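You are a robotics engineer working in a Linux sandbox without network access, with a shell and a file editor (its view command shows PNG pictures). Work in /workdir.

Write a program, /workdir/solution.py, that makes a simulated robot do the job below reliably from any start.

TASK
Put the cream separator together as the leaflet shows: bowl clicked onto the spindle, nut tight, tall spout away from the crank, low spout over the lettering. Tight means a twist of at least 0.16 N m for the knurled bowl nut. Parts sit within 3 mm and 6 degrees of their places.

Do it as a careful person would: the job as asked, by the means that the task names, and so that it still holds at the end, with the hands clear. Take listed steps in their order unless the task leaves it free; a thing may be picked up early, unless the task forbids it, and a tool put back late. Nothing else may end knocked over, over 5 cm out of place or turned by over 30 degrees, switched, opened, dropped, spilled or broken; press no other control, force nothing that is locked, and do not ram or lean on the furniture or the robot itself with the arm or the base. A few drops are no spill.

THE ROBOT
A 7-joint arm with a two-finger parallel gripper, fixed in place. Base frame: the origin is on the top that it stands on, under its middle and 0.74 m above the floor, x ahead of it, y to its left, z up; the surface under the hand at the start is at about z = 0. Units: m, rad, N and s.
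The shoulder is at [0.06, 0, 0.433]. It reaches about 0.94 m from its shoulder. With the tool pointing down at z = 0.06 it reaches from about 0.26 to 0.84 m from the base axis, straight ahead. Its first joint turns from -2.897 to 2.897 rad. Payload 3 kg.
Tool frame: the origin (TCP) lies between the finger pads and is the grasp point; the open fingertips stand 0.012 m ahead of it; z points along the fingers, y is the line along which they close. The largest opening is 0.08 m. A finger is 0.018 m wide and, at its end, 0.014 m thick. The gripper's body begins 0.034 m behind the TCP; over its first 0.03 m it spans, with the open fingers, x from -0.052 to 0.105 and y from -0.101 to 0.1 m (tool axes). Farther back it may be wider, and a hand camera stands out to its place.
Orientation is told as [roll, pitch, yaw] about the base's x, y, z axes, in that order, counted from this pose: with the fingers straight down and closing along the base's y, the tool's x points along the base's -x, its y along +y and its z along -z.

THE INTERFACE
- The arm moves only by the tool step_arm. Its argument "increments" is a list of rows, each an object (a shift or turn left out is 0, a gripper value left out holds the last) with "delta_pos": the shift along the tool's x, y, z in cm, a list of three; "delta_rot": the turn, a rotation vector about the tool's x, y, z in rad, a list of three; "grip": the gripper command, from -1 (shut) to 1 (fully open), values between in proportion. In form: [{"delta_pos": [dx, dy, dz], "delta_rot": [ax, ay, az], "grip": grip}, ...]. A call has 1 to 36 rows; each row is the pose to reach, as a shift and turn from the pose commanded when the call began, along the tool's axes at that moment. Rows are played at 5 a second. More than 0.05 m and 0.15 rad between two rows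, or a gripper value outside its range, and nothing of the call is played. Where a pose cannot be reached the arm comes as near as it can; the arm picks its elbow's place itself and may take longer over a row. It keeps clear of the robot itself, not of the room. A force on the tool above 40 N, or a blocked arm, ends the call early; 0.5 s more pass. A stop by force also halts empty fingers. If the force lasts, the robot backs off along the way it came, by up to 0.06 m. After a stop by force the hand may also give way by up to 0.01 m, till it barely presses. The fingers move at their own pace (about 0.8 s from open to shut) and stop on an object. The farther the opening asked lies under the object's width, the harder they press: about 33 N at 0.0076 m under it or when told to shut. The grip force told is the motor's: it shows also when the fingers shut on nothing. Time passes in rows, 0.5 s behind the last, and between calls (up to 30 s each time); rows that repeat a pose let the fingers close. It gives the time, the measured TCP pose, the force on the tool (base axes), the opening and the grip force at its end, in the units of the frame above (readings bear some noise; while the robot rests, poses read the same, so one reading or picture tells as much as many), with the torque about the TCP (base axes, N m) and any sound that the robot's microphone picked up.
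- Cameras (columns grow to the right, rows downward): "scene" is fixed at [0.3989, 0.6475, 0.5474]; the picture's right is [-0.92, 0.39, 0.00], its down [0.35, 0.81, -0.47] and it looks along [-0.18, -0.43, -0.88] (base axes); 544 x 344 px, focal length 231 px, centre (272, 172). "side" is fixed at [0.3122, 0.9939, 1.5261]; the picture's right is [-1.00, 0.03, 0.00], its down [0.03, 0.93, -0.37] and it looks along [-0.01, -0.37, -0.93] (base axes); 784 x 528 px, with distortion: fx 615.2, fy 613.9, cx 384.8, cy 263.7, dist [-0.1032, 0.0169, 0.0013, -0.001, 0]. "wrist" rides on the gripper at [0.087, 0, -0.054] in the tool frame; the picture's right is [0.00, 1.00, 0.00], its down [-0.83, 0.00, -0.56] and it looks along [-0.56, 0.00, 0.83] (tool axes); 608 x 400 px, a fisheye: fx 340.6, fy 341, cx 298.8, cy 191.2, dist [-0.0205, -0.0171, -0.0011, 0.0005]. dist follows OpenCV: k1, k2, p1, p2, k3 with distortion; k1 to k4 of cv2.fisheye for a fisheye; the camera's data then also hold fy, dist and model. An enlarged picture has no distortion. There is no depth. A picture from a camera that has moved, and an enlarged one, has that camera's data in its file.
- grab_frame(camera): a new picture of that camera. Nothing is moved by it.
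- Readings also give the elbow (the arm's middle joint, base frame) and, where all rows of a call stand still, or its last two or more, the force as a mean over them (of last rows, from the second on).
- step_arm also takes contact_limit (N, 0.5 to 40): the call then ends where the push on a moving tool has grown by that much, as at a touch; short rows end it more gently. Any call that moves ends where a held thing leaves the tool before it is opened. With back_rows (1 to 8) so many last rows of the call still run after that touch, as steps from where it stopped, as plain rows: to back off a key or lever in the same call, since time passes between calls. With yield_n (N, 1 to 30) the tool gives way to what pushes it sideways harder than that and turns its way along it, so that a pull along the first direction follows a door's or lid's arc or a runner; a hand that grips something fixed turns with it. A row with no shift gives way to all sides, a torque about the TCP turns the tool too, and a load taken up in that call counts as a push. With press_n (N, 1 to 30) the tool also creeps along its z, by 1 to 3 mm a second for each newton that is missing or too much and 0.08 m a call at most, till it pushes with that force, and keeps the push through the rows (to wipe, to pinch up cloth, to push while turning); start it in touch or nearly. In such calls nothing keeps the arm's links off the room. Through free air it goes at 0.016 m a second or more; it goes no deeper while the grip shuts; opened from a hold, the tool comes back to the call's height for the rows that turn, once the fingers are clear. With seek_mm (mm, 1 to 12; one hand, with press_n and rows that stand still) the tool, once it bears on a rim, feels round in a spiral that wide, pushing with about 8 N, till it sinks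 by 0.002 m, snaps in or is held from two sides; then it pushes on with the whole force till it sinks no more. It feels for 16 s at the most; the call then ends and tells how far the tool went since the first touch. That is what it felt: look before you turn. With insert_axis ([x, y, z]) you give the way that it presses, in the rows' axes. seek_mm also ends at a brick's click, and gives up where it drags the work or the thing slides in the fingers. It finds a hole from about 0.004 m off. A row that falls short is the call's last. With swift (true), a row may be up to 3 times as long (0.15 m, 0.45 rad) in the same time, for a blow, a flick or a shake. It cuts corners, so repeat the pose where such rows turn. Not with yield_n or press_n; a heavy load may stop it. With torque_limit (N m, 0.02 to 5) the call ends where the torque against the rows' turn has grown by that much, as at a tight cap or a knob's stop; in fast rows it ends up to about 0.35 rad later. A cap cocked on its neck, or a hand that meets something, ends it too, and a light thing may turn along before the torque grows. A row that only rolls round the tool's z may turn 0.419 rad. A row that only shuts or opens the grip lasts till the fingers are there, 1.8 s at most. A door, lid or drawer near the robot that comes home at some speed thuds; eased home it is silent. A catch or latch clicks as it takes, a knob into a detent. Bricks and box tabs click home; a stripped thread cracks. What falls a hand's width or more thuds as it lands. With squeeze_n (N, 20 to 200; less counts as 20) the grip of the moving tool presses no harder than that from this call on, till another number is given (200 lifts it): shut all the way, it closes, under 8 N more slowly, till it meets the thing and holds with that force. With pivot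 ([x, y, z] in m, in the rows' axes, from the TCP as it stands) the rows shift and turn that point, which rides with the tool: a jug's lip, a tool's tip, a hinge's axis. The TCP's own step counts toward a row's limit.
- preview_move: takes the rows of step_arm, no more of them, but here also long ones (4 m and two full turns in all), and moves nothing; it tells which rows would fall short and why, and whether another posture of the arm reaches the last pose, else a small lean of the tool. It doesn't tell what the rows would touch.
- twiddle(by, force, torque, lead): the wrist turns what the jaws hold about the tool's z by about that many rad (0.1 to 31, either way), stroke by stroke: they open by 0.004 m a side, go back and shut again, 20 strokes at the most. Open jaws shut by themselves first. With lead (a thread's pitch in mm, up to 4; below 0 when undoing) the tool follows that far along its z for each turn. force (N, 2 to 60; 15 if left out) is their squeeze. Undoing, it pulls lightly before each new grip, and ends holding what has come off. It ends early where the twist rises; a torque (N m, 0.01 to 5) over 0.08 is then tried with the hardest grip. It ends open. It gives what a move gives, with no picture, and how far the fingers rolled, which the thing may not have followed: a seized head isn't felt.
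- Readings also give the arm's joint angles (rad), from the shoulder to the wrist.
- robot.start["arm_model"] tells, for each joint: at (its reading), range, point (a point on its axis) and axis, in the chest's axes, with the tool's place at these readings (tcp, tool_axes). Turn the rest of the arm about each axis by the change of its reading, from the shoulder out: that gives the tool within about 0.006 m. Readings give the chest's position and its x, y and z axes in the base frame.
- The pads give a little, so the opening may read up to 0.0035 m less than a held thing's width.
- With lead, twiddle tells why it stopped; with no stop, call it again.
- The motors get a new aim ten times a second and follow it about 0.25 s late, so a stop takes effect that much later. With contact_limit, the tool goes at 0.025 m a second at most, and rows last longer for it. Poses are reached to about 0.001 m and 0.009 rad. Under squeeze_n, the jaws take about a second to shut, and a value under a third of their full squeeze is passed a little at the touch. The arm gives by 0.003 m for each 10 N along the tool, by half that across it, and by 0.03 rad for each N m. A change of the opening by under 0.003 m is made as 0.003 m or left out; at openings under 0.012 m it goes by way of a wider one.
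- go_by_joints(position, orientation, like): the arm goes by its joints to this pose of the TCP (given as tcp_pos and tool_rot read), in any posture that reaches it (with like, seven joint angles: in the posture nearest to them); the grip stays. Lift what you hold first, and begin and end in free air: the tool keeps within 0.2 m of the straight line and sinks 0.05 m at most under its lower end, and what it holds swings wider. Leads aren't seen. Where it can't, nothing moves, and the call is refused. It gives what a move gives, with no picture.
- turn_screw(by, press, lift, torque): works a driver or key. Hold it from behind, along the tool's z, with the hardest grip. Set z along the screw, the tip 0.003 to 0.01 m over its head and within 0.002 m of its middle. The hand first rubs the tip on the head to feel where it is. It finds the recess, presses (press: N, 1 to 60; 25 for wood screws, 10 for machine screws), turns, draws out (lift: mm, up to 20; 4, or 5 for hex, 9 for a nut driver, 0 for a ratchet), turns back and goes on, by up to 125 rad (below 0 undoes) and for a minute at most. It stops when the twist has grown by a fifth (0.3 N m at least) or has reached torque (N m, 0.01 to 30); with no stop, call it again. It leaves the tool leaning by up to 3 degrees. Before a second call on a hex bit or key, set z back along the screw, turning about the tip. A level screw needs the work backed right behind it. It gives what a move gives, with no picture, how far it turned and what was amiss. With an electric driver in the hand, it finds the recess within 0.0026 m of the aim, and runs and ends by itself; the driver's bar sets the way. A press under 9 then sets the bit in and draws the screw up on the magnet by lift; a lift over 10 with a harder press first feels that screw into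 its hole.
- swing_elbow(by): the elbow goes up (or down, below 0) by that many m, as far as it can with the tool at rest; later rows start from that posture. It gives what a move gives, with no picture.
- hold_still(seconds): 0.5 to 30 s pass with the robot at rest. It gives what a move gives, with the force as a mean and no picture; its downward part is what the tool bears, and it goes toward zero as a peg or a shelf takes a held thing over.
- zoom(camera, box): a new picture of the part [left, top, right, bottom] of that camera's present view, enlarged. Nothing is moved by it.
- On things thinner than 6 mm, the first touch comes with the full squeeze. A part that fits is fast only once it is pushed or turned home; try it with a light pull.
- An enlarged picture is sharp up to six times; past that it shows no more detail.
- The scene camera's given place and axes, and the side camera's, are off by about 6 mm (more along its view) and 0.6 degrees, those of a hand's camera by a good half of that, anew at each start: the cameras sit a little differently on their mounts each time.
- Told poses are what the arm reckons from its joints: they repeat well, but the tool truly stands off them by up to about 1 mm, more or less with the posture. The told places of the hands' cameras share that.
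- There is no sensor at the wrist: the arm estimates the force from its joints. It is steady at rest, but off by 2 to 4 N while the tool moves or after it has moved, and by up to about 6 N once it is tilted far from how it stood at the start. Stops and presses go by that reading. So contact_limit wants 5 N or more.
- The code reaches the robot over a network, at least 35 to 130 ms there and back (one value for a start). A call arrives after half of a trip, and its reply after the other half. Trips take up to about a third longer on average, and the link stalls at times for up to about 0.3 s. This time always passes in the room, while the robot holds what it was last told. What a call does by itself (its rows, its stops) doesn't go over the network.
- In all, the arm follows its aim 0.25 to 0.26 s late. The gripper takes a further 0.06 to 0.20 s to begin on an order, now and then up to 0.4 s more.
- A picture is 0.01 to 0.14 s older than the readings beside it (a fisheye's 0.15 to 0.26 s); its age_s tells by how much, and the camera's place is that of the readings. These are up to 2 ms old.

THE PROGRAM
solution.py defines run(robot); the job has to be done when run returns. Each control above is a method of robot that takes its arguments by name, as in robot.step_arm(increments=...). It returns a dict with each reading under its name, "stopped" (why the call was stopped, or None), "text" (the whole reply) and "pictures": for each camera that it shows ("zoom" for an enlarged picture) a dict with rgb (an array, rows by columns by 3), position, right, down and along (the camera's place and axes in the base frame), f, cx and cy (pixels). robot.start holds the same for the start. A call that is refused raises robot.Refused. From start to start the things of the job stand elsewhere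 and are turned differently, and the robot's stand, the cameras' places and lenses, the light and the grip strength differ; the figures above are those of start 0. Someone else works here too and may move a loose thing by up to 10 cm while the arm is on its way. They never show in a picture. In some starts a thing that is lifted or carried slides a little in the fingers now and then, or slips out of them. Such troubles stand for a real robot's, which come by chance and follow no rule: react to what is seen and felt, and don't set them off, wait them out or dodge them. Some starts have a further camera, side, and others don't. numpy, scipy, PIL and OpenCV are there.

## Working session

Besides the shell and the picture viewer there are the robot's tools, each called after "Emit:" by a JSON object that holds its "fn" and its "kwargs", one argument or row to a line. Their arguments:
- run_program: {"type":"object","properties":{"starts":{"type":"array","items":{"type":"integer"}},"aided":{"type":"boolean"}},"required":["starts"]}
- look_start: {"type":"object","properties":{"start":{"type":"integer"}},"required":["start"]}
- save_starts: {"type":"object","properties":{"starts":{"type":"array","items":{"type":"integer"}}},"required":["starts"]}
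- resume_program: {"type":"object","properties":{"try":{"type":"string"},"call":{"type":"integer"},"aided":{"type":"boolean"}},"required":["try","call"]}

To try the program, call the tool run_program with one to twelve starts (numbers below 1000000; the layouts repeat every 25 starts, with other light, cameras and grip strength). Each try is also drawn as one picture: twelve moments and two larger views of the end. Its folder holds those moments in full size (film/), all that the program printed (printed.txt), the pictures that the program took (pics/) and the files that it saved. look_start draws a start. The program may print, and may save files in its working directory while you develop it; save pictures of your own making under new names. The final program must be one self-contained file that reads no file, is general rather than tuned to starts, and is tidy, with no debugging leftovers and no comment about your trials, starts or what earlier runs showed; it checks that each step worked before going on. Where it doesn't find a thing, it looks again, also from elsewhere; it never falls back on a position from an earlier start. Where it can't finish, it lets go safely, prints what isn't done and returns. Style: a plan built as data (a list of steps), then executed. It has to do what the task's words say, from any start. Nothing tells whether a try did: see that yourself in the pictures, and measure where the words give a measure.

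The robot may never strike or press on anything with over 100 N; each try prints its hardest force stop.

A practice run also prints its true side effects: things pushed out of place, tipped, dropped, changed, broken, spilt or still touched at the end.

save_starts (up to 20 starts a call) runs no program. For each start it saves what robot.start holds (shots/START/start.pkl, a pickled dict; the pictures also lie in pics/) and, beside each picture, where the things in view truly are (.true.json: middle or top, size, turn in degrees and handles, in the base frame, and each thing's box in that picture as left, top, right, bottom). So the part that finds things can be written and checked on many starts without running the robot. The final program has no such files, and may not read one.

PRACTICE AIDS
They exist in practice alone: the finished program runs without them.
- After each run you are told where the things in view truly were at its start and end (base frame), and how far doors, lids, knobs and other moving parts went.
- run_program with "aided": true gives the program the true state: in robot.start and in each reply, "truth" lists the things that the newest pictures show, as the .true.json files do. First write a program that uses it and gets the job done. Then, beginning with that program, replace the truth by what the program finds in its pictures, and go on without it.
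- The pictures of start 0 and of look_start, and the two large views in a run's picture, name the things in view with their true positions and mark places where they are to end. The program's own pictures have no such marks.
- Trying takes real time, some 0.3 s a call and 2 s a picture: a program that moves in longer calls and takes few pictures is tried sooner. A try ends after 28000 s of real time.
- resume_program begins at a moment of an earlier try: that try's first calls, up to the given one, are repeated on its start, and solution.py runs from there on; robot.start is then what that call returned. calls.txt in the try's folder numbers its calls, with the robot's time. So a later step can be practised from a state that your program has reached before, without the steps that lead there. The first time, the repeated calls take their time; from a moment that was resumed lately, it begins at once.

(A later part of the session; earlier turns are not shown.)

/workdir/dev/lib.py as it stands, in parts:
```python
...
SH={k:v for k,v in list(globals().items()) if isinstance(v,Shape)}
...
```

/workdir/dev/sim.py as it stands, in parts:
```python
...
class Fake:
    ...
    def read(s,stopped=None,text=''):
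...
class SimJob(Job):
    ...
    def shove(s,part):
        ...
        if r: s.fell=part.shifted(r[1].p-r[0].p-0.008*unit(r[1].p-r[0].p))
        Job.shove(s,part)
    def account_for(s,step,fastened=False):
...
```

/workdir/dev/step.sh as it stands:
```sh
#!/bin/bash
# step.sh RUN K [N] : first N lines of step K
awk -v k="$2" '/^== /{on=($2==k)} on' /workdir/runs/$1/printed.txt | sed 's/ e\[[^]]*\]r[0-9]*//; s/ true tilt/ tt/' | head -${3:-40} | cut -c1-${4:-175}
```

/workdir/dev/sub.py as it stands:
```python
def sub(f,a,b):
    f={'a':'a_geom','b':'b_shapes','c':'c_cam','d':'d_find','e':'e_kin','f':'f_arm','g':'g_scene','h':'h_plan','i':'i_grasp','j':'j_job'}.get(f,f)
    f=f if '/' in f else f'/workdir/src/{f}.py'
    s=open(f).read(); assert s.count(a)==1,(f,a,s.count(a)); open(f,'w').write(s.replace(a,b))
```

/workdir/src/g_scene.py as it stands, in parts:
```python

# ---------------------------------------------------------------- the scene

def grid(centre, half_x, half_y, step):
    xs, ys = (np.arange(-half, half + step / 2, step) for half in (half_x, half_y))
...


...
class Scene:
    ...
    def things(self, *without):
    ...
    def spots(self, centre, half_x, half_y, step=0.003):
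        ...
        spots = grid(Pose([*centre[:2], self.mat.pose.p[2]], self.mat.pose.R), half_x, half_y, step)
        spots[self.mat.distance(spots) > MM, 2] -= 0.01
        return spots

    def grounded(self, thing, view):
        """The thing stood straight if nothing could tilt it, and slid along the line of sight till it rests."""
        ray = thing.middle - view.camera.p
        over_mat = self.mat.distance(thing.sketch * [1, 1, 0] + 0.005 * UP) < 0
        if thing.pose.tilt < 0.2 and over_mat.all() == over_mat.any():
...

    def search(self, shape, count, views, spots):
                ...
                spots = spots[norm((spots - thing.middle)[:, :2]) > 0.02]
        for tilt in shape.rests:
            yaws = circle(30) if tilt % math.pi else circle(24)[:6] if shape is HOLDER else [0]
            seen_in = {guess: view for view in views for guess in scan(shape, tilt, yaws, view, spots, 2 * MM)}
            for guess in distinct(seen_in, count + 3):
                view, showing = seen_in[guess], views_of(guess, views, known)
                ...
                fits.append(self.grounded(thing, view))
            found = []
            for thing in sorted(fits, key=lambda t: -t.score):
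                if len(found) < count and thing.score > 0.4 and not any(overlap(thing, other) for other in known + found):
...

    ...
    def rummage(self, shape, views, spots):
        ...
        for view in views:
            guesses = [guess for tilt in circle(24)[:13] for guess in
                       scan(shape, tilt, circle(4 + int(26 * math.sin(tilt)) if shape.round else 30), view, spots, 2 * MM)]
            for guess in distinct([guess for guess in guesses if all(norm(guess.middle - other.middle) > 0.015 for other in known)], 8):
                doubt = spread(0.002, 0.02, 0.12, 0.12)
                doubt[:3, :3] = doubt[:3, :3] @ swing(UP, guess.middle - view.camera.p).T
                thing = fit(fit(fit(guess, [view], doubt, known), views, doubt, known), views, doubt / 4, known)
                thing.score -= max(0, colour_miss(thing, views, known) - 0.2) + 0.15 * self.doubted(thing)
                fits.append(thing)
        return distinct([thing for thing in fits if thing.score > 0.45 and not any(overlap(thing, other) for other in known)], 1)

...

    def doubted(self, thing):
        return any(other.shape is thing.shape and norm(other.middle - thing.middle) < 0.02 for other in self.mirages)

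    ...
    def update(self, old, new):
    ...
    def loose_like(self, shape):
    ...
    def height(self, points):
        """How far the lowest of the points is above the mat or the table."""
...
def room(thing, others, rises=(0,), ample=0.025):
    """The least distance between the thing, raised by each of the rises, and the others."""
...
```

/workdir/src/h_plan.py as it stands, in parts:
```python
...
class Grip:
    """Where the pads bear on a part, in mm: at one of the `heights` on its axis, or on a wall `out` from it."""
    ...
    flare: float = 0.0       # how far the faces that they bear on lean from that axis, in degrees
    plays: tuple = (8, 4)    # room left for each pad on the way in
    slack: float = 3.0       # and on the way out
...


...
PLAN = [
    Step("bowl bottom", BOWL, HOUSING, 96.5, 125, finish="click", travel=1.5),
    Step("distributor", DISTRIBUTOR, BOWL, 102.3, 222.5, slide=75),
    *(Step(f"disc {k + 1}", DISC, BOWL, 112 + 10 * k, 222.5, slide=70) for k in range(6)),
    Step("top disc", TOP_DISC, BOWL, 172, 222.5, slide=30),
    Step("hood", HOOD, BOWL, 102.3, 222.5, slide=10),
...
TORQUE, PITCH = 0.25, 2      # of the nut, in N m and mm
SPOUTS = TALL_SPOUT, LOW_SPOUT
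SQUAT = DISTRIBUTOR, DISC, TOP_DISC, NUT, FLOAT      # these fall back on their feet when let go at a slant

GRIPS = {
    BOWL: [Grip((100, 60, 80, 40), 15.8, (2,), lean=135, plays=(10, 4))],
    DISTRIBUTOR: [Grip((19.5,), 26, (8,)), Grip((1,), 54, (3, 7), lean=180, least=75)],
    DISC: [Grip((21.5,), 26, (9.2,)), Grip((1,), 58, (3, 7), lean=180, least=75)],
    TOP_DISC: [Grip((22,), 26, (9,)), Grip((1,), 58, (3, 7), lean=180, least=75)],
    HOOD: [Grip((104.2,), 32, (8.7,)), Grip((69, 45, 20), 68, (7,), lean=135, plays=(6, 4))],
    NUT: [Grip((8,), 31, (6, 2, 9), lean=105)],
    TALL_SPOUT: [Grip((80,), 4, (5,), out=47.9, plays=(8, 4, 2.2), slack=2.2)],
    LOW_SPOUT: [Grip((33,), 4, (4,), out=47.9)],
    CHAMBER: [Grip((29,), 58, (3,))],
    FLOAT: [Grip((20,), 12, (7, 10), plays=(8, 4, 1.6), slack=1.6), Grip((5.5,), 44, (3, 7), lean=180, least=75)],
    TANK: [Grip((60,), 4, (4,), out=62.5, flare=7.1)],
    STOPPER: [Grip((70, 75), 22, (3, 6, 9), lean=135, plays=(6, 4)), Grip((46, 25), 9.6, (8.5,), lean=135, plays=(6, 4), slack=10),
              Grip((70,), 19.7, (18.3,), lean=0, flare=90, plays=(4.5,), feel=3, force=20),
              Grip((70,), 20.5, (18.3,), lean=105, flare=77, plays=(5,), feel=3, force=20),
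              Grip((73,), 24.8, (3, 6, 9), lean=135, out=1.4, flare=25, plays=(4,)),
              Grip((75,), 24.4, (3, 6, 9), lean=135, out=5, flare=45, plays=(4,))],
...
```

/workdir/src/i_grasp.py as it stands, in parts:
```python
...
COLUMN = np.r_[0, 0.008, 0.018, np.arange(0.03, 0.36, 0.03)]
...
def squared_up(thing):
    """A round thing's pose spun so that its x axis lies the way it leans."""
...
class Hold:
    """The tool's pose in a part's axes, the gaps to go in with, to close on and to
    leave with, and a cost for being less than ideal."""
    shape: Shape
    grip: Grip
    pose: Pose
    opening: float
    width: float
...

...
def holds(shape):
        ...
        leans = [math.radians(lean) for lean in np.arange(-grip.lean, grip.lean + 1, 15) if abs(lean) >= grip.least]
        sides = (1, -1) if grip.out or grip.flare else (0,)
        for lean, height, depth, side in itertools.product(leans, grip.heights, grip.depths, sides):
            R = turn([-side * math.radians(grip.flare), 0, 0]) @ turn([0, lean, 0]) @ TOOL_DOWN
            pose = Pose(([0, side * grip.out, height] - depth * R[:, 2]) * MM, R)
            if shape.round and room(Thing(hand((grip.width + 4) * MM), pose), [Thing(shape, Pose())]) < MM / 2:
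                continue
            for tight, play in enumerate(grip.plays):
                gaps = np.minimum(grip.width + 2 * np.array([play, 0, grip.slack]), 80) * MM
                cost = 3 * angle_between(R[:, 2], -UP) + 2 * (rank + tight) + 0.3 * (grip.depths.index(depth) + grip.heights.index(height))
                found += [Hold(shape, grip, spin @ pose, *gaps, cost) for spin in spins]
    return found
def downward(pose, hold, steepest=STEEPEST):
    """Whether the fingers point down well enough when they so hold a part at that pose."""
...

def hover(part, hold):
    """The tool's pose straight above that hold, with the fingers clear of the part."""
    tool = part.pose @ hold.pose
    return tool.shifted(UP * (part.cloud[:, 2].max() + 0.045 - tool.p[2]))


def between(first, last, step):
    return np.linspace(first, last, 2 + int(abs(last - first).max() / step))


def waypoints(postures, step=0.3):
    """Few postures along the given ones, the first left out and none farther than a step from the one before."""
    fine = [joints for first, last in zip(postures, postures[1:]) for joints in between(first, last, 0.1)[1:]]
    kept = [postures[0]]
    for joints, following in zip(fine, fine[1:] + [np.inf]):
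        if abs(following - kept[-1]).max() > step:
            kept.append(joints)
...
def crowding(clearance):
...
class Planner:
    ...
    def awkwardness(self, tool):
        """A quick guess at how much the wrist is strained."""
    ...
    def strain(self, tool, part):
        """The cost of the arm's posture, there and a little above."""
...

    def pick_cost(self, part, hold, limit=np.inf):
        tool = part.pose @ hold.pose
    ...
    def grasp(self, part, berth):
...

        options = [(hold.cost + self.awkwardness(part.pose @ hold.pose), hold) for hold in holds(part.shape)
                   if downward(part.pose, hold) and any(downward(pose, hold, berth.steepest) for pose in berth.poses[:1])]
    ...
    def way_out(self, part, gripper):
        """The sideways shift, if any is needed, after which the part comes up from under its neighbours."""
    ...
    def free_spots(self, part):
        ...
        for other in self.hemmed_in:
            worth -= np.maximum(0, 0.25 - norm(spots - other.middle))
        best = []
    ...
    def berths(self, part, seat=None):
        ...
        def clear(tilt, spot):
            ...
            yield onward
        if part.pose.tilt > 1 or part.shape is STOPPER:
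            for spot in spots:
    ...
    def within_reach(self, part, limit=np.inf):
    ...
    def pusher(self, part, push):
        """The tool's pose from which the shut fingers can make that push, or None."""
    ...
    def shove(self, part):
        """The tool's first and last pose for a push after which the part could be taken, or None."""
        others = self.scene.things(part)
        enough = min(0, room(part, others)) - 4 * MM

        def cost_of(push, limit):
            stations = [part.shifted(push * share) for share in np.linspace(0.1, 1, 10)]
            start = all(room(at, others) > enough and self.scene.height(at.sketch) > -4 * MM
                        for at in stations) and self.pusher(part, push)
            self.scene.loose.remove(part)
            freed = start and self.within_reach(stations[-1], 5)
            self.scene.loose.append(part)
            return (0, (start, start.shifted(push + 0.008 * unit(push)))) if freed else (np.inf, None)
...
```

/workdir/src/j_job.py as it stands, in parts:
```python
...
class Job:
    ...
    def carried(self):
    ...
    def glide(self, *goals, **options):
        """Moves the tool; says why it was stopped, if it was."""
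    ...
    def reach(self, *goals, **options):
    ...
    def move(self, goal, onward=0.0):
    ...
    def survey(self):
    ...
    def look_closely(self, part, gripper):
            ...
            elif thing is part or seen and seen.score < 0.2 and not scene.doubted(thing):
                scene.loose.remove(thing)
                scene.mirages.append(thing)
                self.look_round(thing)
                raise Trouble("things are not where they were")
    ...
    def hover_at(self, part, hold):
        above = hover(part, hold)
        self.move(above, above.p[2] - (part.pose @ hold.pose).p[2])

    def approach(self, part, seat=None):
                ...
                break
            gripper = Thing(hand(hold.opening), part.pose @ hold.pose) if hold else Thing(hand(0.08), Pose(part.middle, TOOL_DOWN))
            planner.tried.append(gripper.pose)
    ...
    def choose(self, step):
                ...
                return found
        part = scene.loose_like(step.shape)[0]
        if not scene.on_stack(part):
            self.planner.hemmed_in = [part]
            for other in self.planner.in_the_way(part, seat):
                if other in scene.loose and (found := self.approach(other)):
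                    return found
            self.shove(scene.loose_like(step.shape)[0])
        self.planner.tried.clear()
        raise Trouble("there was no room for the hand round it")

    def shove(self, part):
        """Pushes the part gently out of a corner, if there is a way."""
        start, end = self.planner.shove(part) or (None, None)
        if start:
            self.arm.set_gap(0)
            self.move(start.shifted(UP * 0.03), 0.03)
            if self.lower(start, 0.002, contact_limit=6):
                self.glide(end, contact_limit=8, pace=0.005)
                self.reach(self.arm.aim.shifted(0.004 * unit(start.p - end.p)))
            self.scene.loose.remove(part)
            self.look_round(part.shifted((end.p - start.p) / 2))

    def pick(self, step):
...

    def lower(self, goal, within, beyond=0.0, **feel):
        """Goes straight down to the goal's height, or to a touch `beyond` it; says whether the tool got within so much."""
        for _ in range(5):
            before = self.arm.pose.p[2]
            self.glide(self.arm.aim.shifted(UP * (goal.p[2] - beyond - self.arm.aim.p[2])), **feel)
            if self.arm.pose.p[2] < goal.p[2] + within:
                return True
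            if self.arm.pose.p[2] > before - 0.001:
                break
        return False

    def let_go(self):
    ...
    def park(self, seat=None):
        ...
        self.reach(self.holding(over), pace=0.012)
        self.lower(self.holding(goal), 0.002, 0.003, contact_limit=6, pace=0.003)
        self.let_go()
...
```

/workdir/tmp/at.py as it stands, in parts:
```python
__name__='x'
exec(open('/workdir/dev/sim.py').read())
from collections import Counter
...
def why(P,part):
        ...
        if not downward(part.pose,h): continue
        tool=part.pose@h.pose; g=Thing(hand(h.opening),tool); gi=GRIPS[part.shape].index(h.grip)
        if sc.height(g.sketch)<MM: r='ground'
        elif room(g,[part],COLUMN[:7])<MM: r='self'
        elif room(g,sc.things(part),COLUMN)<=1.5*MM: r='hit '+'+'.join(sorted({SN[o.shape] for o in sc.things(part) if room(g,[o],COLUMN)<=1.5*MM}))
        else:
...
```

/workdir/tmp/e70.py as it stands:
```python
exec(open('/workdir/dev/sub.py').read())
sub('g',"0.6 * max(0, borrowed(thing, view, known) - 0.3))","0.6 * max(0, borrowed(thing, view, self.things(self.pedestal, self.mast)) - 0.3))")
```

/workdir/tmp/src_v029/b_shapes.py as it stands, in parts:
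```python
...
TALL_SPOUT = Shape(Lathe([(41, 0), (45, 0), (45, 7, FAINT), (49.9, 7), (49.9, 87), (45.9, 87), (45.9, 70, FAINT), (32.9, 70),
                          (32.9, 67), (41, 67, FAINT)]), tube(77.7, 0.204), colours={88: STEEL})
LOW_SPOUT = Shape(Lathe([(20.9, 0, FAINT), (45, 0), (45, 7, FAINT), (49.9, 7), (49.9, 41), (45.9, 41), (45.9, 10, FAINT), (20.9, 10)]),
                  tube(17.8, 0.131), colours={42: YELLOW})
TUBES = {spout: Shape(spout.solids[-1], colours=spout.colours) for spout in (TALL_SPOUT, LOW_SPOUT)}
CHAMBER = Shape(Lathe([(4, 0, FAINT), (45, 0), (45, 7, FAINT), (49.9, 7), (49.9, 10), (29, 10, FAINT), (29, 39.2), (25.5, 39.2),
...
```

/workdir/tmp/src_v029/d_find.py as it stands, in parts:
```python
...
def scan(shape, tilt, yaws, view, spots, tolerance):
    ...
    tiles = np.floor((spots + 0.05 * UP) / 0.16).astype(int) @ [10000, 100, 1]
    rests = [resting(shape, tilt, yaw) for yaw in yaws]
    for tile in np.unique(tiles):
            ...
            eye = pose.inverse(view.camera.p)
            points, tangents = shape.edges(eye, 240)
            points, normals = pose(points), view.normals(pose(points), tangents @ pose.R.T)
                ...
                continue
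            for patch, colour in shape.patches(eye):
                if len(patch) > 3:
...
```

```bash
cd /workdir && cat > tmp/e71.py <<'E'
exec(open('/workdir/dev/sub.py').read())
sub('g','''        for tilt in shape.rests:
            yaws = circle(30) if tilt % math.pi else circle(24)[:6] if shape is HOLDER else [0]
            seen_in = {guess: view for view in views for guess in scan(shape, tilt, yaws, view, spots, 2 * MM)}
''','''        brink = spots[abs(self.inset(spots)) < 0.6 * shape.radius]
        for tilt, places in [(shape.rests[0], spots), (ASTRIDE, brink), *((tilt, spots) for tilt in shape.rests[1:])]:
            yaws = circle(30) if tilt % math.pi else circle(24)[:6] if shape is HOLDER else [0]
            seen_in = {guess: view for view in views for guess in scan(shape, tilt, yaws, view, places, 2 * MM)}
''')
sub('g','''    def grounded(self, thing, view):''','''    def inset(self, points):
        """How far inside the mat's edge the points are; below zero outside it."""
        q, (low, high) = self.mat.pose.inverse(points), MAT.bounds
        return np.minimum(q - low, high - q)[:, :2].min(1)

    def grounded(self, thing, view):''')
sub('g',"over_mat = self.mat.distance(thing.sketch * [1, 1, 0] + 0.005 * UP) < 0","over_mat = self.inset(thing.sketch) > 0")
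sub('g',"spots[self.mat.distance(spots) > MM, 2] -= 0.01","spots[self.inset(spots) < -MM, 2] -= 0.01")
sub('g','''def grid(centre,''','''ASTRIDE = 0.24               # about the tilt of a part that stands across the mat's edge


def grid(centre,''')
sub('g','''# ---------------------------------------------------------------- the scene

''','''# ---------------------------------------------------------------- the scene

''')
# spouts are scanned for by their round bodies
sub('b',"TUBES = {spout: Shape(spout.solids[-1], colours=spout.colours) for spout in (TALL_SPOUT, LOW_SPOUT)}",
"SPOUTS = TALL_SPOUT, LOW_SPOUT\nBODIES, TUBES = ({spout: Shape(spout.solids[k], colours=spout.colours) for spout in SPOUTS} for k in (0, 1))")
sub('h',"SPOUTS = TALL_SPOUT, LOW_SPOUT\n","")
sub('b',"tube(77.7, 0.204), colours={88: STEEL})","tube(77.7, 0.204), colours={88: STEEL}, rests=(0, 90))")
sub('d','''    found = []
    spots = spots[view.within''','''    found, body = [], BODIES.get(shape, shape)
    spots = spots[view.within''')
sub('d',"rests = [resting(shape, tilt, yaw) for yaw in yaws]","rests = [resting(body, tilt, yaw) for yaw in yaws]")
sub('d',"points, tangents = shape.edges(eye, 240)","points, tangents = body.edges(eye, 240)")
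sub('d',"for patch, colour in shape.patches(eye):","for patch, colour in body.patches(eye):")
sub('g','''            guesses = [guess for tilt in circle(24)[:13] for guess in
                       scan(shape, tilt, circle(4 + int(26 * math.sin(tilt)) if shape.round else 30), view, spots, 2 * MM)]
''','''            guesses = [guess for tilt in circle(24)[:13] for guess in scan(shape, tilt, circle(4 + int(26 * math.sin(tilt))), view, spots, 2 * MM)]
''')
sub('g','''                thing = fit(fit(fit(guess, [view], doubt, known), views, doubt, known), views, doubt / 4, known)
''','''                thing = fit(fit(fit(guess, [view], doubt, known), views, doubt, known), views, doubt / 4, known)
                if shape in SPOUTS and thing.score > 0.4:
                    thing = best_spin(thing, views, known)
''')
E
python3 tmp/e71.py; export OMP_NUM_THREADS=1; python3 tmp/s71.py | tail -n +3; dev/step.sh 030_start26 11 140 170 | grep -v '^    #'
```

```text
    [0.426 0.236 0.064] 0 0.35
    [0.445 0.014 0.07 ] 12 0.27
    [0.267 0.106 0.054] 0 0.36
    [0.414 0.246 0.069] 17 0.32
    [0.284 0.117 0.061] 15 0.74
    [0.284 0.117 0.061] 15 0.75
    [0.07  0.411 0.067] 12 0.2
    [ 0.437 -0.007  0.069] 28 0.22
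9.456218242645264 [(array([0.284, 0.117, 0.061]), np.float64(0.748152529344211))]
== 11 tall spout after call 344 real 4186s
  any_grasp (4.6s): TALL_SPOUT grip 0 z85 open 20 lean 15 tool tilt 21
  inspect@349: TALL_SPOUT [-428.0 146.1 -4.1] tilt 7.4 yaw -25 s0.83 err [0.1 -0.1 -1.0] tt 8 moved [-0.5 0.4 0.6]
  in_hand@354: TALL_SPOUT [-428.1 146.4 35.4] tilt 7.6 yaw -26 s0.85 err [-0.7 -0.4 -0.4] tt 8 moved [-0.1 -0.4 -0.3]
  spin@355: TALL_SPOUT [-428.0 146.3 35.4] tilt 7.7 yaw -26 s0.86 err [-0.8 -0.3 -0.4] tt 8 was 0 off
tall spout: it slipped out of the fingers
  rummage (42.7s): ['TALL_SPOUT [-499.4 53.4 120.4] tilt 103.6 yaw -139 s0.46 err [-73.1 39.7 53.7] tt 90']
  look_round (81.0s): TALL_SPOUT [-499.4 53.4 120.4] tilt 103.6 yaw -139 s0.46 err [-73.1 39.7 53.7] tt 90
  any_grasp (0.0s): None
  inspect@367: TALL_SPOUT [-497.2 38.8 111.3] tilt 97.6 yaw -136 s0.15 err [-66.4 54.2 48.3] tt 90 moved [10.0 14.1 -4.6]
  inspect@367: TALL_SPOUT [-498.9 54.0 119.8] tilt 102.9 yaw -138 s0.13 err [-73.6 40.4 53.6] tt 90 moved [-0.3 0.6 -0.1]
  rummage (50.2s): ['TALL_SPOUT [-498.4 47.0 40.0] tilt 90.0 yaw -94 s0.67 err [-6.2 -5.6 -11.6] tt 90']
  look_round (80.8s): TALL_SPOUT [-498.4 47.0 40.0] tilt 90.0 yaw -94 s0.67 err [-6.2 -5.6 -11.6] tt 90
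tall spout: things are not where they were
  any_grasp (0.0s): None
  inspect@378: TALL_SPOUT [-498.6 46.8 39.4] tilt 90.0 yaw -94 s0.80 err [-5.9 -5.5 -12.1] tt 90 moved [0.3 0.0 -0.5]
  any_grasp (0.0s): None
  any_grasp (0.0s): None
  any_grasp (5.4s): LOW_SPOUT grip 0 z37 open 20 lean 15 tool tilt 15
  inspect@381: LOW_SPOUT [-288.6 -49.5 0.2] tilt 0.3 yaw -180 s0.83 err [-0.6 -0.0 -1.3] tt 0 moved [-0.7 0.6 0.3]
  in_hand@386: LOW_SPOUT [-287.4 -50.1 39.2] tilt 1.8 yaw -179 s0.85 err [-0.4 0.2 -1.0] tt 2 moved [0.0 0.4 -0.9]
  spin@387: LOW_SPOUT [-287.4 -50.0 39.2] tilt 1.8 yaw -179 s0.88 err [-0.5 0.1 -1.0] tt 2 was -0 off
  in_hand@389: LOW_SPOUT [-320.3 -60.2 25.0] tilt 0.3 yaw 175 s0.86 err [-0.6 0.4 -1.2] tt 0 moved [-0.0 0.1 -0.1]
  spin@390: LOW_SPOUT [-320.3 -60.3 25.0] tilt 0.2 yaw 175 s0.86 err [-0.6 0.5 -1.3] tt 0 was 0 off
  park (76.8s): LOW_SPOUT [-319.7 -59.9 -0.3] tilt 0.3 yaw 175 s0.00 err [-0.2 -0.3 -1.5] tt 0
  any_grasp (0.0s): None
  inspect@399: TALL_SPOUT [-498.5 47.0 39.2] tilt 90.0 yaw -94 s0.77 err [-6.0 -5.6 -12.3] tt 90 moved [-0.2 -0.1 -0.2]
  any_grasp (0.0s): None
  any_grasp (0.0s): None
  any_grasp (4.6s): LOW_SPOUT grip 0 z37 open 20 lean 15 tool tilt 15
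  inspect@402: LOW_SPOUT [-319.5 -60.2 0.3] tilt 0.1 yaw 175 s0.88 err [-0.1 0.0 -1.0] tt 0 moved [0.1 0.3 0.5]
  in_hand@407: LOW_SPOUT [-320.4 -59.5 41.6] tilt 1.2 yaw 176 s0.85 err [-0.3 -0.1 -0.3] tt 1 moved [0.7 0.1 0.3]
  spin@408: LOW_SPOUT [-320.4 -59.5 41.6] tilt 1.2 yaw 176 s0.88 err [-0.3 -0.0 -0.3] tt 1 was 0 off
  in_hand@410: LOW_SPOUT [-320.2 -60.5 25.1] tilt 0.3 yaw 175 s0.89 err [-0.5 0.5 -0.3] tt 0 moved [-0.4 0.1 -0.3]
  spin@411: LOW_SPOUT [-320.2 -60.4 25.2] tilt 0.2 yaw 175 s0.90 err [-0.5 0.5 -0.2] tt 0 was -0 off
  park (67.1s): LOW_SPOUT [-320.1 -60.3 -0.6] tilt 0.3 yaw 175 s0.00 err [-0.9 0.4 -1.9] tt 0
  any_grasp (0.0s): None
  inspect@419: TALL_SPOUT [-498.5 46.9 39.5] tilt 90.0 yaw -94 s0.79 err [-5.4 -5.0 -11.4] tt 90 moved [0.0 0.1 0.3]
  any_grasp (0.0s): None
  any_grasp (0.0s): None
  any_grasp (3.6s): LOW_SPOUT grip 0 z37 open 20 lean 15 tool tilt 15
  inspect@422: LOW_SPOUT [-320.6 -59.6 0.5] tilt 0.2 yaw 175 s0.85 err [-0.7 -0.2 -0.9] tt 0 moved [0.0 -0.7 1.1]
  in_hand@427: LOW_SPOUT [-319.2 -59.6 39.1] tilt 1.4 yaw 176 s0.85 err [-0.2 -0.3 -0.9] tt 1 moved [0.3 0.8 -1.8]
  spin@428: LOW_SPOUT [-319.1 -59.7 39.1] tilt 1.5 yaw 176 s0.87 err [-0.2 -0.3 -1.0] tt 1 was 0 off
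  in_hand@430: LOW_SPOUT [-320.5 -60.4 25.0] tilt 0.1 yaw 175 s0.85 err [-0.2 0.4 -1.4] tt 0 moved [-0.1 -0.2 -0.4]
  spin@431: LOW_SPOUT [-320.5 -60.4 25.1] tilt 0.1 yaw 175 s0.86 err [-0.2 0.4 -1.4] tt 0 was 0 off
  park (54.5s): LOW_SPOUT [-320.2 -60.3 -0.4] tilt 0.2 yaw 175 s0.00 err [-0.7 0.4 -1.9] tt 0
  any_grasp (0.0s): None
  inspect@439: TALL_SPOUT [-498.4 47.0 39.6] tilt 90.0 yaw -94 s0.80 err [-5.5 -5.0 -11.2] tt 90 moved [-0.1 0.0 0.2]
  any_grasp (0.0s): None
  any_grasp (0.0s): None
  any_grasp (4.0s): LOW_SPOUT grip 0 z37 open 20 lean 15 tool tilt 15
  inspect@442: LOW_SPOUT [-320.1 -60.7 0.2] tilt 0.1 yaw 175 s0.88 err [-0.6 0.8 -1.1] tt 0 moved [0.1 0.4 0.7]
  in_hand@447: LOW_SPOUT [-321.4 -60.5 40.6] tilt 0.5 yaw 174 s0.84 err [-0.9 0.6 -0.7] tt 0 moved [0.6 -0.6 -0.3]
  spin@448: LOW_SPOUT [-321.4 -60.6 40.6] tilt 0.5 yaw 174 s0.85 err [-0.9 0.6 -0.6] tt 1 was -0 off
  in_hand@450: LOW_SPOUT [-319.8 -59.9 24.7] tilt 0.2 yaw -155 s0.88 err [-0.6 0.7 -0.6] tt 0 moved [-0.0 -0.2 -0.1]
  spin@451: LOW_SPOUT [-319.8 -60.0 24.8] tilt 0.2 yaw -155 s0.90 err [-0.6 0.6 -0.5] tt 0 was -0 off
  park (68.4s): LOW_SPOUT [-320.1 -59.9 0.5] tilt 0.1 yaw -155 s0.00 err [-0.3 -0.4 -0.8] tt 0
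  any_grasp (0.0s): None
  inspect@459: TALL_SPOUT [-498.5 47.0 39.5] tilt 90.0 yaw -94 s0.79 err [-5.4 -5.1 -11.4] tt 90 moved [0.1 -0.1 -0.2]
```

```bash
cd /workdir && cat > tmp/e72.py <<'E'
exec(open('/workdir/dev/sub.py').read())
sub('h','''    plays: tuple = (8, 4)    # room left''','''    skew: float = 0.0        # how far the pads come in turned from these faces, which turn to meet them
    plays: tuple = (8, 4)    # room left''')
sub('h','''    DISTRIBUTOR: [Grip((19.5,), 26, (8,)), Grip((1,), 54, (3, 7), lean=180, least=75)],
    DISC: [Grip((21.5,), 26, (9.2,)), Grip((1,), 58, (3, 7), lean=180, least=75)],
    TOP_DISC: [Grip((22,), 26, (9,)), Grip((1,), 58, (3, 7), lean=180, least=75)],
''','''    DISTRIBUTOR: [Grip((19.5,), 26, (8,)), Grip((1,), 54, (3, 7), lean=180, least=75), Grip((22.5,), 26, (9,), lean=45, least=30)],
    DISC: [Grip((21.5,), 26, (9.2,)), Grip((1,), 58, (3, 7), lean=180, least=75), Grip((23.5,), 26, (9.2,), lean=30, least=30)],
    TOP_DISC: [Grip((22,), 26, (9,)), Grip((1,), 58, (3, 7), lean=180, least=75), Grip((24,), 26, (9.2,), lean=30, least=30)],
''')
sub('h','''    TALL_SPOUT: [Grip((80,), 4, (5,), out=47.9, plays=(8, 4, 2.2), slack=2.2)],
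    LOW_SPOUT: [Grip((33,), 4, (4,), out=47.9)],
    CHAMBER: [Grip((29,), 58, (3,))],
    FLOAT: [Grip((20,), 12, (7, 10), plays=(8, 4, 1.6), slack=1.6), Grip((5.5,), 44, (3, 7), lean=180, least=75)],
    TANK: [Grip((60,), 4, (4,), out=62.5, flare=7.1)],
''','''    TALL_SPOUT: [Grip((80,), 4, (5,), out=47.9, plays=(8, 4, 2.2), slack=2.2), Grip((82,), 4, (7,), lean=60, least=30, out=47.9, slack=2.2)],
    LOW_SPOUT: [Grip((33,), 4, (4,), out=47.9), Grip((34,), 4, (6,), lean=60, least=30, out=47.9)],
    CHAMBER: [Grip((29,), 58, (3,)), Grip((31,), 58, (7,), lean=75, least=30)],
    FLOAT: [Grip((20,), 12, (7, 10), lean=45, plays=(8, 4, 1.6), slack=1.6), Grip((5.5,), 44, (3, 7), lean=180, least=75)],
    TANK: [Grip((60,), 4, (4,), out=62.5, flare=7.1), Grip((61,), 4, (6,), lean=60, least=30, out=62.5, flare=7.1)],
''')
sub('h','''slack=10),
              Grip((70,), 19.7''','''slack=10),
              Grip((46, 25, 12), 9.6, (8.5,), lean=120, least=60, skew=25, plays=(9,), slack=10),
              Grip((46, 25, 12), 9.6, (8.5,), lean=120, least=60, skew=50, plays=(17.5,), slack=10),
              Grip((70,), 19.7''')
sub('i','''    """The tool's pose in a part's axes, the gaps to go in with, to close on and to
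    leave with, and a cost for being less than ideal."""
    shape: Shape
    grip: Grip
    pose: Pose
''','''    """The tool's pose in a part's axes before and after the fingers close, the gaps to go
    in with, to close on and to leave with, and a cost for being less than ideal."""
    shape: Shape
    grip: Grip
    first: Pose
    pose: Pose
''')
sub('i','''        sides = (1, -1) if grip.out or grip.flare else (0,)
''','''        sides = (1, -1) if grip.out or grip.flare or grip.skew else (0,)
''')
sub('i','''            R = turn([-side * math.radians(grip.flare), 0, 0]) @ turn([0, lean, 0]) @ TOOL_DOWN
            pose = Pose(([0, side * grip.out, height] - depth * R[:, 2]) * MM, R)
''','''            R = turn([-side * math.radians(grip.flare), 0, 0]) @ turn([0, lean, 0]) @ TOOL_DOWN
            place = np.array([0, side * grip.out, height]) * MM
            pose = Pose(place - depth * MM * R[:, 2], R)
            first = pose.turned([side * math.radians(grip.skew), 0, 0], place)
''')
sub('i',"Hold(shape, grip, spin @ pose, *gaps, cost)","Hold(shape, grip, spin @ first, spin @ pose, *gaps, cost)")
sub('i','''def hover(part, hold):
    """The tool's pose straight above that hold, with the fingers clear of the part."""
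    tool = part.pose @ hold.pose
''','''def way_in(part, hold):
    """The last stretch of the hand's way to that hold: down or, for a wall, into the part's mouth."""
    return -0.022 * (part.pose.axis if hold.grip.out > 20 else UP)


def room_to_enter(gripper, way, others, rises):
    return min(room(gripper.shifted(-way), others, rises), room(gripper.shifted(-way / 2), others), room(gripper, others))


def hover(part, hold):
    """The tool's pose straight above the way in to that hold, with the fingers clear of the part."""
    tool = (part.pose @ hold.first).shifted(-way_in(part, hold))
''')
sub('i','''        tool = part.pose @ hold.pose
        gripper, tries = Thing(hand(hold.opening), tool), sum(apart(tool, old) < 0.04 for old in self.tried)
        if tries > 3 or self.scene.height(gripper.sketch) < MM or room(gripper, [part], COLUMN[:7]) < MM:
            return np.inf
        cost = crowding(room(gripper, self.scene.things(part), COLUMN)) + 5 * tries
''','''        tool, way, others = part.pose @ hold.first, way_in(part, hold), self.scene.things(part)
        gripper, tries = Thing(hand(hold.opening), tool), sum(apart(tool, old) < 0.04 for old in self.tried)
        if tries > 3 or self.scene.height(gripper.sketch) < MM or room_to_enter(gripper, way, [part], COLUMN[:6]) < MM:
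            return np.inf
        if hold.grip.skew and not self.may_slide(part, tool @ hold.pose.inverse):
            return np.inf
        cost = crowding(room_to_enter(gripper, way, others, COLUMN)) + 5 * tries
''')
sub('i','''    def pick_cost(self, part, hold, limit=np.inf):''','''    def may_slide(self, part, goal):
        """Whether the part can slide to that pose without running into anything."""
        others = self.scene.things(part)
        enough = min(0, room(part, others)) - 4 * MM
        stations = (part.at(partway(part.pose, goal, share)) for share in np.linspace(1, 0.1, 10))
        return all(self.scene.height(at.sketch) > -4 * MM and room(at, others) > enough for at in stations)

    def pick_cost(self, part, hold, limit=np.inf):''')
sub('i','''        others = self.scene.things(part)
        enough = min(0, room(part, others)) - 4 * MM

        def cost_of(push, limit):
            stations = [part.shifted(push * share) for share in np.linspace(0.1, 1, 10)]
            start = all(room(at, others) > enough and self.scene.height(at.sketch) > -4 * MM
                        for at in stations) and self.pusher(part, push)
            self.scene.loose.remove(part)
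            freed = start and self.within_reach(stations[-1], 5)
''','''        def cost_of(push, limit):
            start = self.may_slide(part, part.pose.shifted(push)) and self.pusher(part, push)
            self.scene.loose.remove(part)
            freed = start and self.within_reach(part.shifted(push), 5)
''')
sub('i',"options = [(hold.cost + self.awkwardness(part.pose @ hold.pose), hold)","options = [(hold.cost + self.awkwardness(part.pose @ hold.first), hold)")
sub('i',"worth -= np.maximum(0, 0.25 - norm(spots - other.middle))","worth -= 2 * np.maximum(0, 0.28 - norm(spots - other.middle))")
sub('i',"        if part.pose.tilt > 1 or part.shape is STOPPER:","        if part.pose.tilt > 1 and part.shape.round or part.shape is STOPPER:")
sub('j',"self.move(above, above.p[2] - (part.pose @ hold.pose).p[2])","self.move(above, above.p[2] - (part.pose @ hold.first).p[2])")
sub('j',"Thing(hand(hold.opening), part.pose @ hold.pose) if hold","Thing(hand(hold.opening), part.pose @ hold.first) if hold")
sub('j','''        tool = part.pose @ hold.pose
        self.reach(tool.shifted((arm.aim.p - tool.p) * UP), tool.shifted(UP * 0.022), pace=0.012)
        if not self.lower(tool, 0.002, hold.grip.feel * MM, contact_limit=6):
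            self.look_round(part)
            raise Trouble("the fingers met something on the way down")
        shift = self.planner.way_out(part, Thing(hand(hold.width), tool))
        arm.close(hold.grip.force)
        if not (arm.gripping and -0.004 < arm.gap - hold.width < 0.003):
            arm.set_gap(hold.opening)
            self.look_round(part)
            raise Trouble("the fingers did not close on it as they should")
        self.scene.loose.remove(part)
        self.held, self.origin, self.attempts = hold, part.pose.shifted(shift), 0
''','''        tool, way = part.pose @ hold.first, way_in(part, hold)
        before = tool.shifted(-way)
        self.reach(before.shifted((arm.aim.p - before.p) * UP), before, pace=0.012)
        arrived = self.lower(tool, 0.002, hold.grip.feel * MM, unit(way), contact_limit=6)
        if arrived:
            arm.close(hold.grip.force)
        if not (arrived and arm.gripping and -0.004 < arm.gap - hold.width < 0.003):
            arm.set_gap(hold.opening)
            self.reach(before, pace=0.012)
            self.look_round(part)
            raise Trouble("the fingers did not close on it as they should" if arrived else "the fingers met something on their way in")
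        self.scene.loose.remove(part)
        self.held, self.attempts = hold, 0
        shift = self.planner.way_out(self.carried, Thing(hand(hold.width), tool))
        self.origin = self.carried.pose.shifted(shift)
''')
sub('j','''    def lower(self, goal, within, beyond=0.0, **feel):
        """Goes straight down to the goal's height, or to a touch `beyond` it; says whether the tool got within so much."""
        for _ in range(5):
            before = self.arm.pose.p[2]
            self.glide(self.arm.aim.shifted(UP * (goal.p[2] - beyond - self.arm.aim.p[2])), **feel)
            if self.arm.pose.p[2] < goal.p[2] + within:
                return True
            if self.arm.pose.p[2] > before - 0.001:
                break
        return False
''','''    def lower(self, goal, within, beyond=0.0, way=-UP, **feel):
        """Goes straight along the way to the goal's level, or to a touch `beyond` it; says whether the tool got within so much."""
        arm = self.arm
        for _ in range(5):
            before = arm.pose.p
            self.glide(arm.aim.shifted(way * ((goal.p - arm.aim.p) @ way + beyond)), **feel)
            if (goal.p - arm.pose.p) @ way < within:
                return True
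            if (arm.pose.p - before) @ way < MM:
                break
        return False
''')
sub('j','''            self.shove(scene.loose_like(step.shape)[0])
        self.planner.tried.clear()
''','''            part = scene.loose_like(step.shape)[0]
            if not self.shove(part) and not scene.doubted(part):
                scene.dismiss(part)
                self.survey()
        self.planner.tried.clear()
''')
sub('j','''        """Pushes the part gently out of a corner, if there is a way."""
        start, end = self.planner.shove(part) or (None, None)
        if start:
            self.arm.set_gap(0)
            self.move(start.shifted(UP * 0.03), 0.03)
            if self.lower(start, 0.002, contact_limit=6):
                self.glide(end, contact_limit=8, pace=0.005)
                self.reach(self.arm.aim.shifted(0.004 * unit(start.p - end.p)))
            self.scene.loose.remove(part)
            self.look_round(part.shifted((end.p - start.p) / 2))
''','''        """Pushes the part gently out of a corner; says whether there was a way."""
        start, end = self.planner.shove(part) or (None, None)
        if not start:
            return False
        self.arm.set_gap(0)
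        self.move(start.shifted(UP * 0.03), 0.03)
        if self.lower(start, 0.002, contact_limit=6):
            self.glide(end, contact_limit=8, pace=0.005)
            self.reach(self.arm.aim.shifted(0.004 * unit(start.p - end.p)))
        self.scene.loose.remove(part)
        self.look_round(part.shifted((end.p - start.p) / 2))
        return True
''')
sub('j','''                scene.loose.remove(thing)
                scene.mirages.append(thing)
''','''                scene.dismiss(thing)
''')
sub('g','''    def doubted(self, thing):''','''    def dismiss(self, thing):
        self.loose.remove(thing)
        self.mirages.append(thing)

    def doubted(self, thing):''')
sub('j',"self.lower(self.holding(goal), 0.002, 0.003, contact_limit=6, pace=0.003)","self.lower(self.holding(goal), 0.002, 0.002, contact_limit=6, pace=0.002)")
sub('/workdir/dev/sim.py',"        Job.shove(s,part)","        return Job.shove(s,part)")
sub('/workdir/tmp/at.py',"tool=part.pose@h.pose;","tool=part.pose@h.first; w=way_in(part,h);")
sub('/workdir/tmp/at.py',"elif room(g,[part],COLUMN[:7])<MM: r='self'","elif room_to_enter(g,w,[part],COLUMN[:6])<MM: r='self'\n        elif h.grip.skew and not P.may_slide(part,tool@h.pose.inverse): r='slide'")
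sub('/workdir/tmp/at.py',"elif room(g,sc.things(part),COLUMN)<=1.5*MM","elif room_to_enter(g,w,sc.things(part),COLUMN)<=1.5*MM")
sub('/workdir/tmp/at.py',"if room(g,[o],COLUMN)<=1.5*MM","if room_to_enter(g,w,[o],COLUMN)<=1.5*MM")
E
python3 tmp/e72.py; cat > tmp/s70.py <<'E'
exec(open('/workdir/tmp/at.py').read())
for s in GRIPS: print(SN[s],[(sum(h.grip is g for h in holds(s)),sorted({round(math.degrees(angle_between(h.pose.axis,-UP))) for h in holds(s) if h.grip is g})[-1:]) for g in GRIPS[s]])
for run,K,name in (('030_start40',14,'FLOAT'),('030_start43',16,'STOPPER'),('030_start26',11,'TALL_SPOUT')):
    job,rob=at_step(run,K); sc=job.scene; P=job.planner
    part=sc.update(sc.loose_like(SH[name])[0],squared_up(lastfit(run,name)))
    print(run,part.middle,part.pose.axis); why(P,part)
    t0=time.time(); job.fit_part(PLAN[K]); print(job.log,time.time()-t0)
E
export OMP_NUM_THREADS=1; python3 tmp/s70.py
```

```text
BOWL [(1920, [120])]
DISTRIBUTOR [(144, [15]), (1536, [180]), (192, [45])]
DISC [(144, [15]), (1536, [180]), (96, [30])]
TOP_DISC [(144, [15]), (1536, [180]), (96, [30])]
HOOD [(144, [15]), (1152, [135])]
NUT [(2160, [105])]
TALL_SPOUT [(432, [15]), (576, [60])]
LOW_SPOUT [(288, [15]), (576, [60])]
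CHAMBER [(144, [15]), (384, [75])]
FLOAT [(936, [45]), (1536, [180])]
TANK [(288, [17]), (384, [45])]
STOPPER [(5232, [135]), (1344, [135]), (1440, [120]), (1440, [120]), (48, [90]), (624, [90]), (2736, [130]), (2736, [120])]
030_start40 [0.612 0.64  0.023] [ 0.001 -0.001  1.   ]
   (0, 'forearm TANK') 9
   (0, 'ground') 144
   (0, 'hit TANK') 264
   (0, 'ik') 489
   (0, 'ok') 12
   (0, 'self') 18
[] 16.896559238433838
030_start43 [0.094 0.274 0.015] [-0.939 -0.321 -0.124]
   (0, 'ground') 1138
   (0, 'hit LEAFLET+MAST+PEDESTAL') 10
   (0, 'hit LEAFLET+PEDESTAL') 17
   (0, 'hit PEDESTAL') 23
   (0, 'hit PEDESTAL+TANK') 14
   (1, 'ground') 416
   (1, 'hit HOUSING+PEDESTAL') 2
   (1, 'hit PEDESTAL') 6
   (2, 'ground') 480
   (2, 'hit CHAMBER+HOUSING+LOW_SPOUT+PEDESTAL+TALL_SPOUT+TANK') 1
   (2, 'hit LEAFLET+PEDESTAL') 1
   (2, 'hit PEDESTAL') 7
   (2, 'hit PEDESTAL+TANK') 2
   (2, 'hit TANK') 1
   (3, 'ground') 469
   (3, 'self') 8
   (3, 'slide') 15
   (4, 'ground') 6
   (4, 'hit HOLDER+LEAFLET') 1
   (4, 'hit LEAFLET') 3
   (4, 'hit LEAFLET+PEDESTAL') 4
   (4, 'hit PEDESTAL') 4
   (5, 'ground') 74
   (5, 'hit HOLDER+LEAFLET') 1
   (5, 'hit LEAFLET') 17
   (5, 'hit LEAFLET+PEDESTAL') 85
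   (5, 'hit PEDESTAL') 37
   (6, 'ground') 680
   (6, 'hit HOLDER+PEDESTAL') 1
   (6, 'hit LEAFLET+PEDESTAL') 13
   (6, 'hit PEDESTAL') 2
   (7, 'ground') 830
   (7, 'hit LEAFLET+PEDESTAL') 16
stopper: there was no room for the hand round it
stopper: it is not to be seen on the table
['noshove'] 105.83573293685913
030_start26 [ 0.562 -0.162  0.049] [ 0.653 -0.757  0.   ]
   (1, 'ground') 40
   (1, 'ik') 4
   (1, 'ok') 44
   (1, 'self') 48
['t90g1/50'] 1.7671153545379639
```

```bash
cd /workdir && cat > tmp/s72.py <<'E'
exec(open('/workdir/tmp/at.py').read())
run,K,name='030_start43',16,'STOPPER'
job,rob=at_step(run,K); sc=job.scene; P=job.planner
part=sc.update(sc.loose_like(SH[name])[0],squared_up(lastfit(run,name))); others=sc.things(part)
print(sc.height(part.sketch))
for h in holds(STOPPER):
    if not h.grip.skew or not downward(part.pose,h): continue
    tool=part.pose@h.first; g=Thing(hand(h.opening),tool)
    if sc.height(g.sketch)<MM: continue
    t=part.at(tool@h.pose.inverse); w=way_in(part,h)
    print(h.grip.skew,round(h.pose.p[2]*1000),tool.axis,round(math.degrees(bearing(tool.R[:,1]))),'h %.1f room %.1f'%(sc.height(t.sketch)*1e3,room(t,others)*1e3),[(SN[o.shape],round(room_to_enter(g,w,[o],COLUMN)*1e3)) for o in others if room_to_enter(g,w,[o],COLUMN)<0.01],P.strain(tool,part))
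E
export OMP_NUM_THREADS=1; python3 tmp/s72.py
```

```text
0.0011486647024243832
25 10 [-0.143  0.067 -0.988] -96 h -2.9 room 15.6 [('PEDESTAL', -23), ('HOUSING', -6), ('BOWL', 6), ('HOOD', 9), ('TALL_SPOUT', -3), ('LOW_SPOUT', -3), ('CHAMBER', -3), ('TANK', -13)] inf
25 10 [-0.072 -0.14  -0.988] -46 h 1.6 room 25.0 [('PEDESTAL', 4), ('HOUSING', 5), ('TALL_SPOUT', 4), ('LOW_SPOUT', 3), ('CHAMBER', 4), ('TANK', -8)] 6.463548021425986
25 46 [ 0.029  0.284 -0.959] -95 h 1.8 room 25.0 [('PEDESTAL', -25)] inf
25 25 [ 0.117  0.04  -0.992] -96 h 0.2 room 20.9 [('PEDESTAL', -24)] inf
25 12 [ 0.117  0.04  -0.992] -96 h -2.9 room 15.6 [('PEDESTAL', -23), ('TANK', 0)] 13.411649022144339
25 12 [ 0.117  0.04  -0.992] -46 h 1.6 room 25.0 [('PEDESTAL', -16)] 13.450418945462363
25 46 [ 0.029  0.284 -0.959] 85 h 1.8 room 25.0 [('PEDESTAL', -25), ('LEAFLET', 2)] inf
25 25 [ 0.117  0.04  -0.992] 84 h 0.2 room 20.9 [('PEDESTAL', -24), ('LEAFLET', -1)] inf
25 12 [ 0.117  0.04  -0.992] 134 h 1.6 room 25.0 [('PEDESTAL', -16)] 13.370472137043858
25 12 [ 0.117  0.04  -0.992] 84 h -2.9 room 15.6 [('PEDESTAL', -23), ('LEAFLET', 10)] 13.402351266263034
25 10 [-0.072 -0.14  -0.988] 134 h 1.6 room 25.0 [('PEDESTAL', -6), ('TANK', 0)] 6.417474616551415
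25 10 [-0.143  0.067 -0.988] 84 h -2.9 room 15.6 [('PEDESTAL', -23)] inf
50 21 [-0.324  0.294 -0.899] -121 h -4.9 room 2.0 [('PEDESTAL', -25), ('HOUSING', 8), ('TALL_SPOUT', 3), ('LOW_SPOUT', 1), ('CHAMBER', 2), ('TANK', -11)] inf
50 44 [-0.107  0.173 -0.979] -121 h -0.8 room 18.4 [('PEDESTAL', -22)] inf
50 44 [ 0.021 -0.202 -0.979] -21 h 2.0 room 17.8 [('LEAFLET', -7)] inf
50 23 [-0.107  0.173 -0.979] -121 h -4.9 room 2.0 [('PEDESTAL', -24)] inf
50 10 [-0.022 -0.069 -0.997] -123 h -9.2 room -3.2 [('PEDESTAL', -13), ('TANK', 1)] inf
50 10 [-0.06   0.041 -0.997] -20 h -9.2 room 25.0 [('PEDESTAL', 5), ('HOUSING', 2), ('TALL_SPOUT', 2), ('LOW_SPOUT', 2), ('CHAMBER', 2), ('TANK', -11)] 12.061470751166356
50 46 [ 0.117  0.04  -0.992] -121 h -0.8 room 18.4 [('PEDESTAL', -22)] inf
50 46 [ 0.117  0.04  -0.992] -21 h 2.0 room 17.8 [('PEDESTAL', -9), ('LEAFLET', -7)] inf
50 25 [ 0.117  0.04  -0.992] -121 h -4.9 room 2.0 [('PEDESTAL', -24)] inf
50 12 [ 0.117  0.04  -0.992] -121 h -5.0 room -7.6 [('PEDESTAL', -25)] 13.38988713191733
50 27 [ 0.333 -0.095 -0.938] -121 h -4.9 room 2.0 [('PEDESTAL', -23)] 0.4196849386467023
50 29 [ 0.527 -0.224 -0.82 ] -121 h -4.9 room 2.0 [('PEDESTAL', -15), ('LEAFLET', -10), ('HOLDER', 5)] 0.9650443423462742
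50 27 [ 0.333 -0.095 -0.938] 59 h -4.9 room 2.0 [('PEDESTAL', -23), ('LEAFLET', 1)] inf
50 46 [ 0.117  0.04  -0.992] 159 h 2.0 room 17.8 [('PEDESTAL', -10), ('LEAFLET', -8)] inf
50 46 [ 0.117  0.04  -0.992] 59 h -0.8 room 18.4 [('PEDESTAL', -22), ('LEAFLET', -1)] inf
50 25 [ 0.117  0.04  -0.992] 59 h -4.9 room 2.0 [('PEDESTAL', -24)] inf
50 12 [ 0.117  0.04  -0.992] 59 h -5.0 room -7.6 [('PEDESTAL', -25)] inf
50 44 [ 0.021 -0.202 -0.979] 159 h 2.0 room 17.8 [('PEDESTAL', -12), ('LEAFLET', -7)] inf
50 44 [-0.107  0.173 -0.979] 59 h -0.8 room 18.4 [('PEDESTAL', -22)] inf
50 23 [-0.107  0.173 -0.979] 59 h -4.9 room 2.0 [('PEDESTAL', -24)] inf
50 10 [-0.06   0.041 -0.997] 160 h -9.2 room 25.0 [('PEDESTAL', -10), ('HOUSING', 5), ('TALL_SPOUT', 7), ('LOW_SPOUT', 7), ('CHAMBER', 8), ('TANK', -6)] 12.001397970359506
50 10 [-0.022 -0.069 -0.997] 57 h -9.2 room -3.2 [('PEDESTAL', -13)] inf
50 21 [-0.324  0.294 -0.899] 59 h -4.9 room 2.0 [('PEDESTAL', -25), ('TALL_SPOUT', 3), ('LOW_SPOUT', 1), ('CHAMBER', 2), ('TANK', -11)] inf
```

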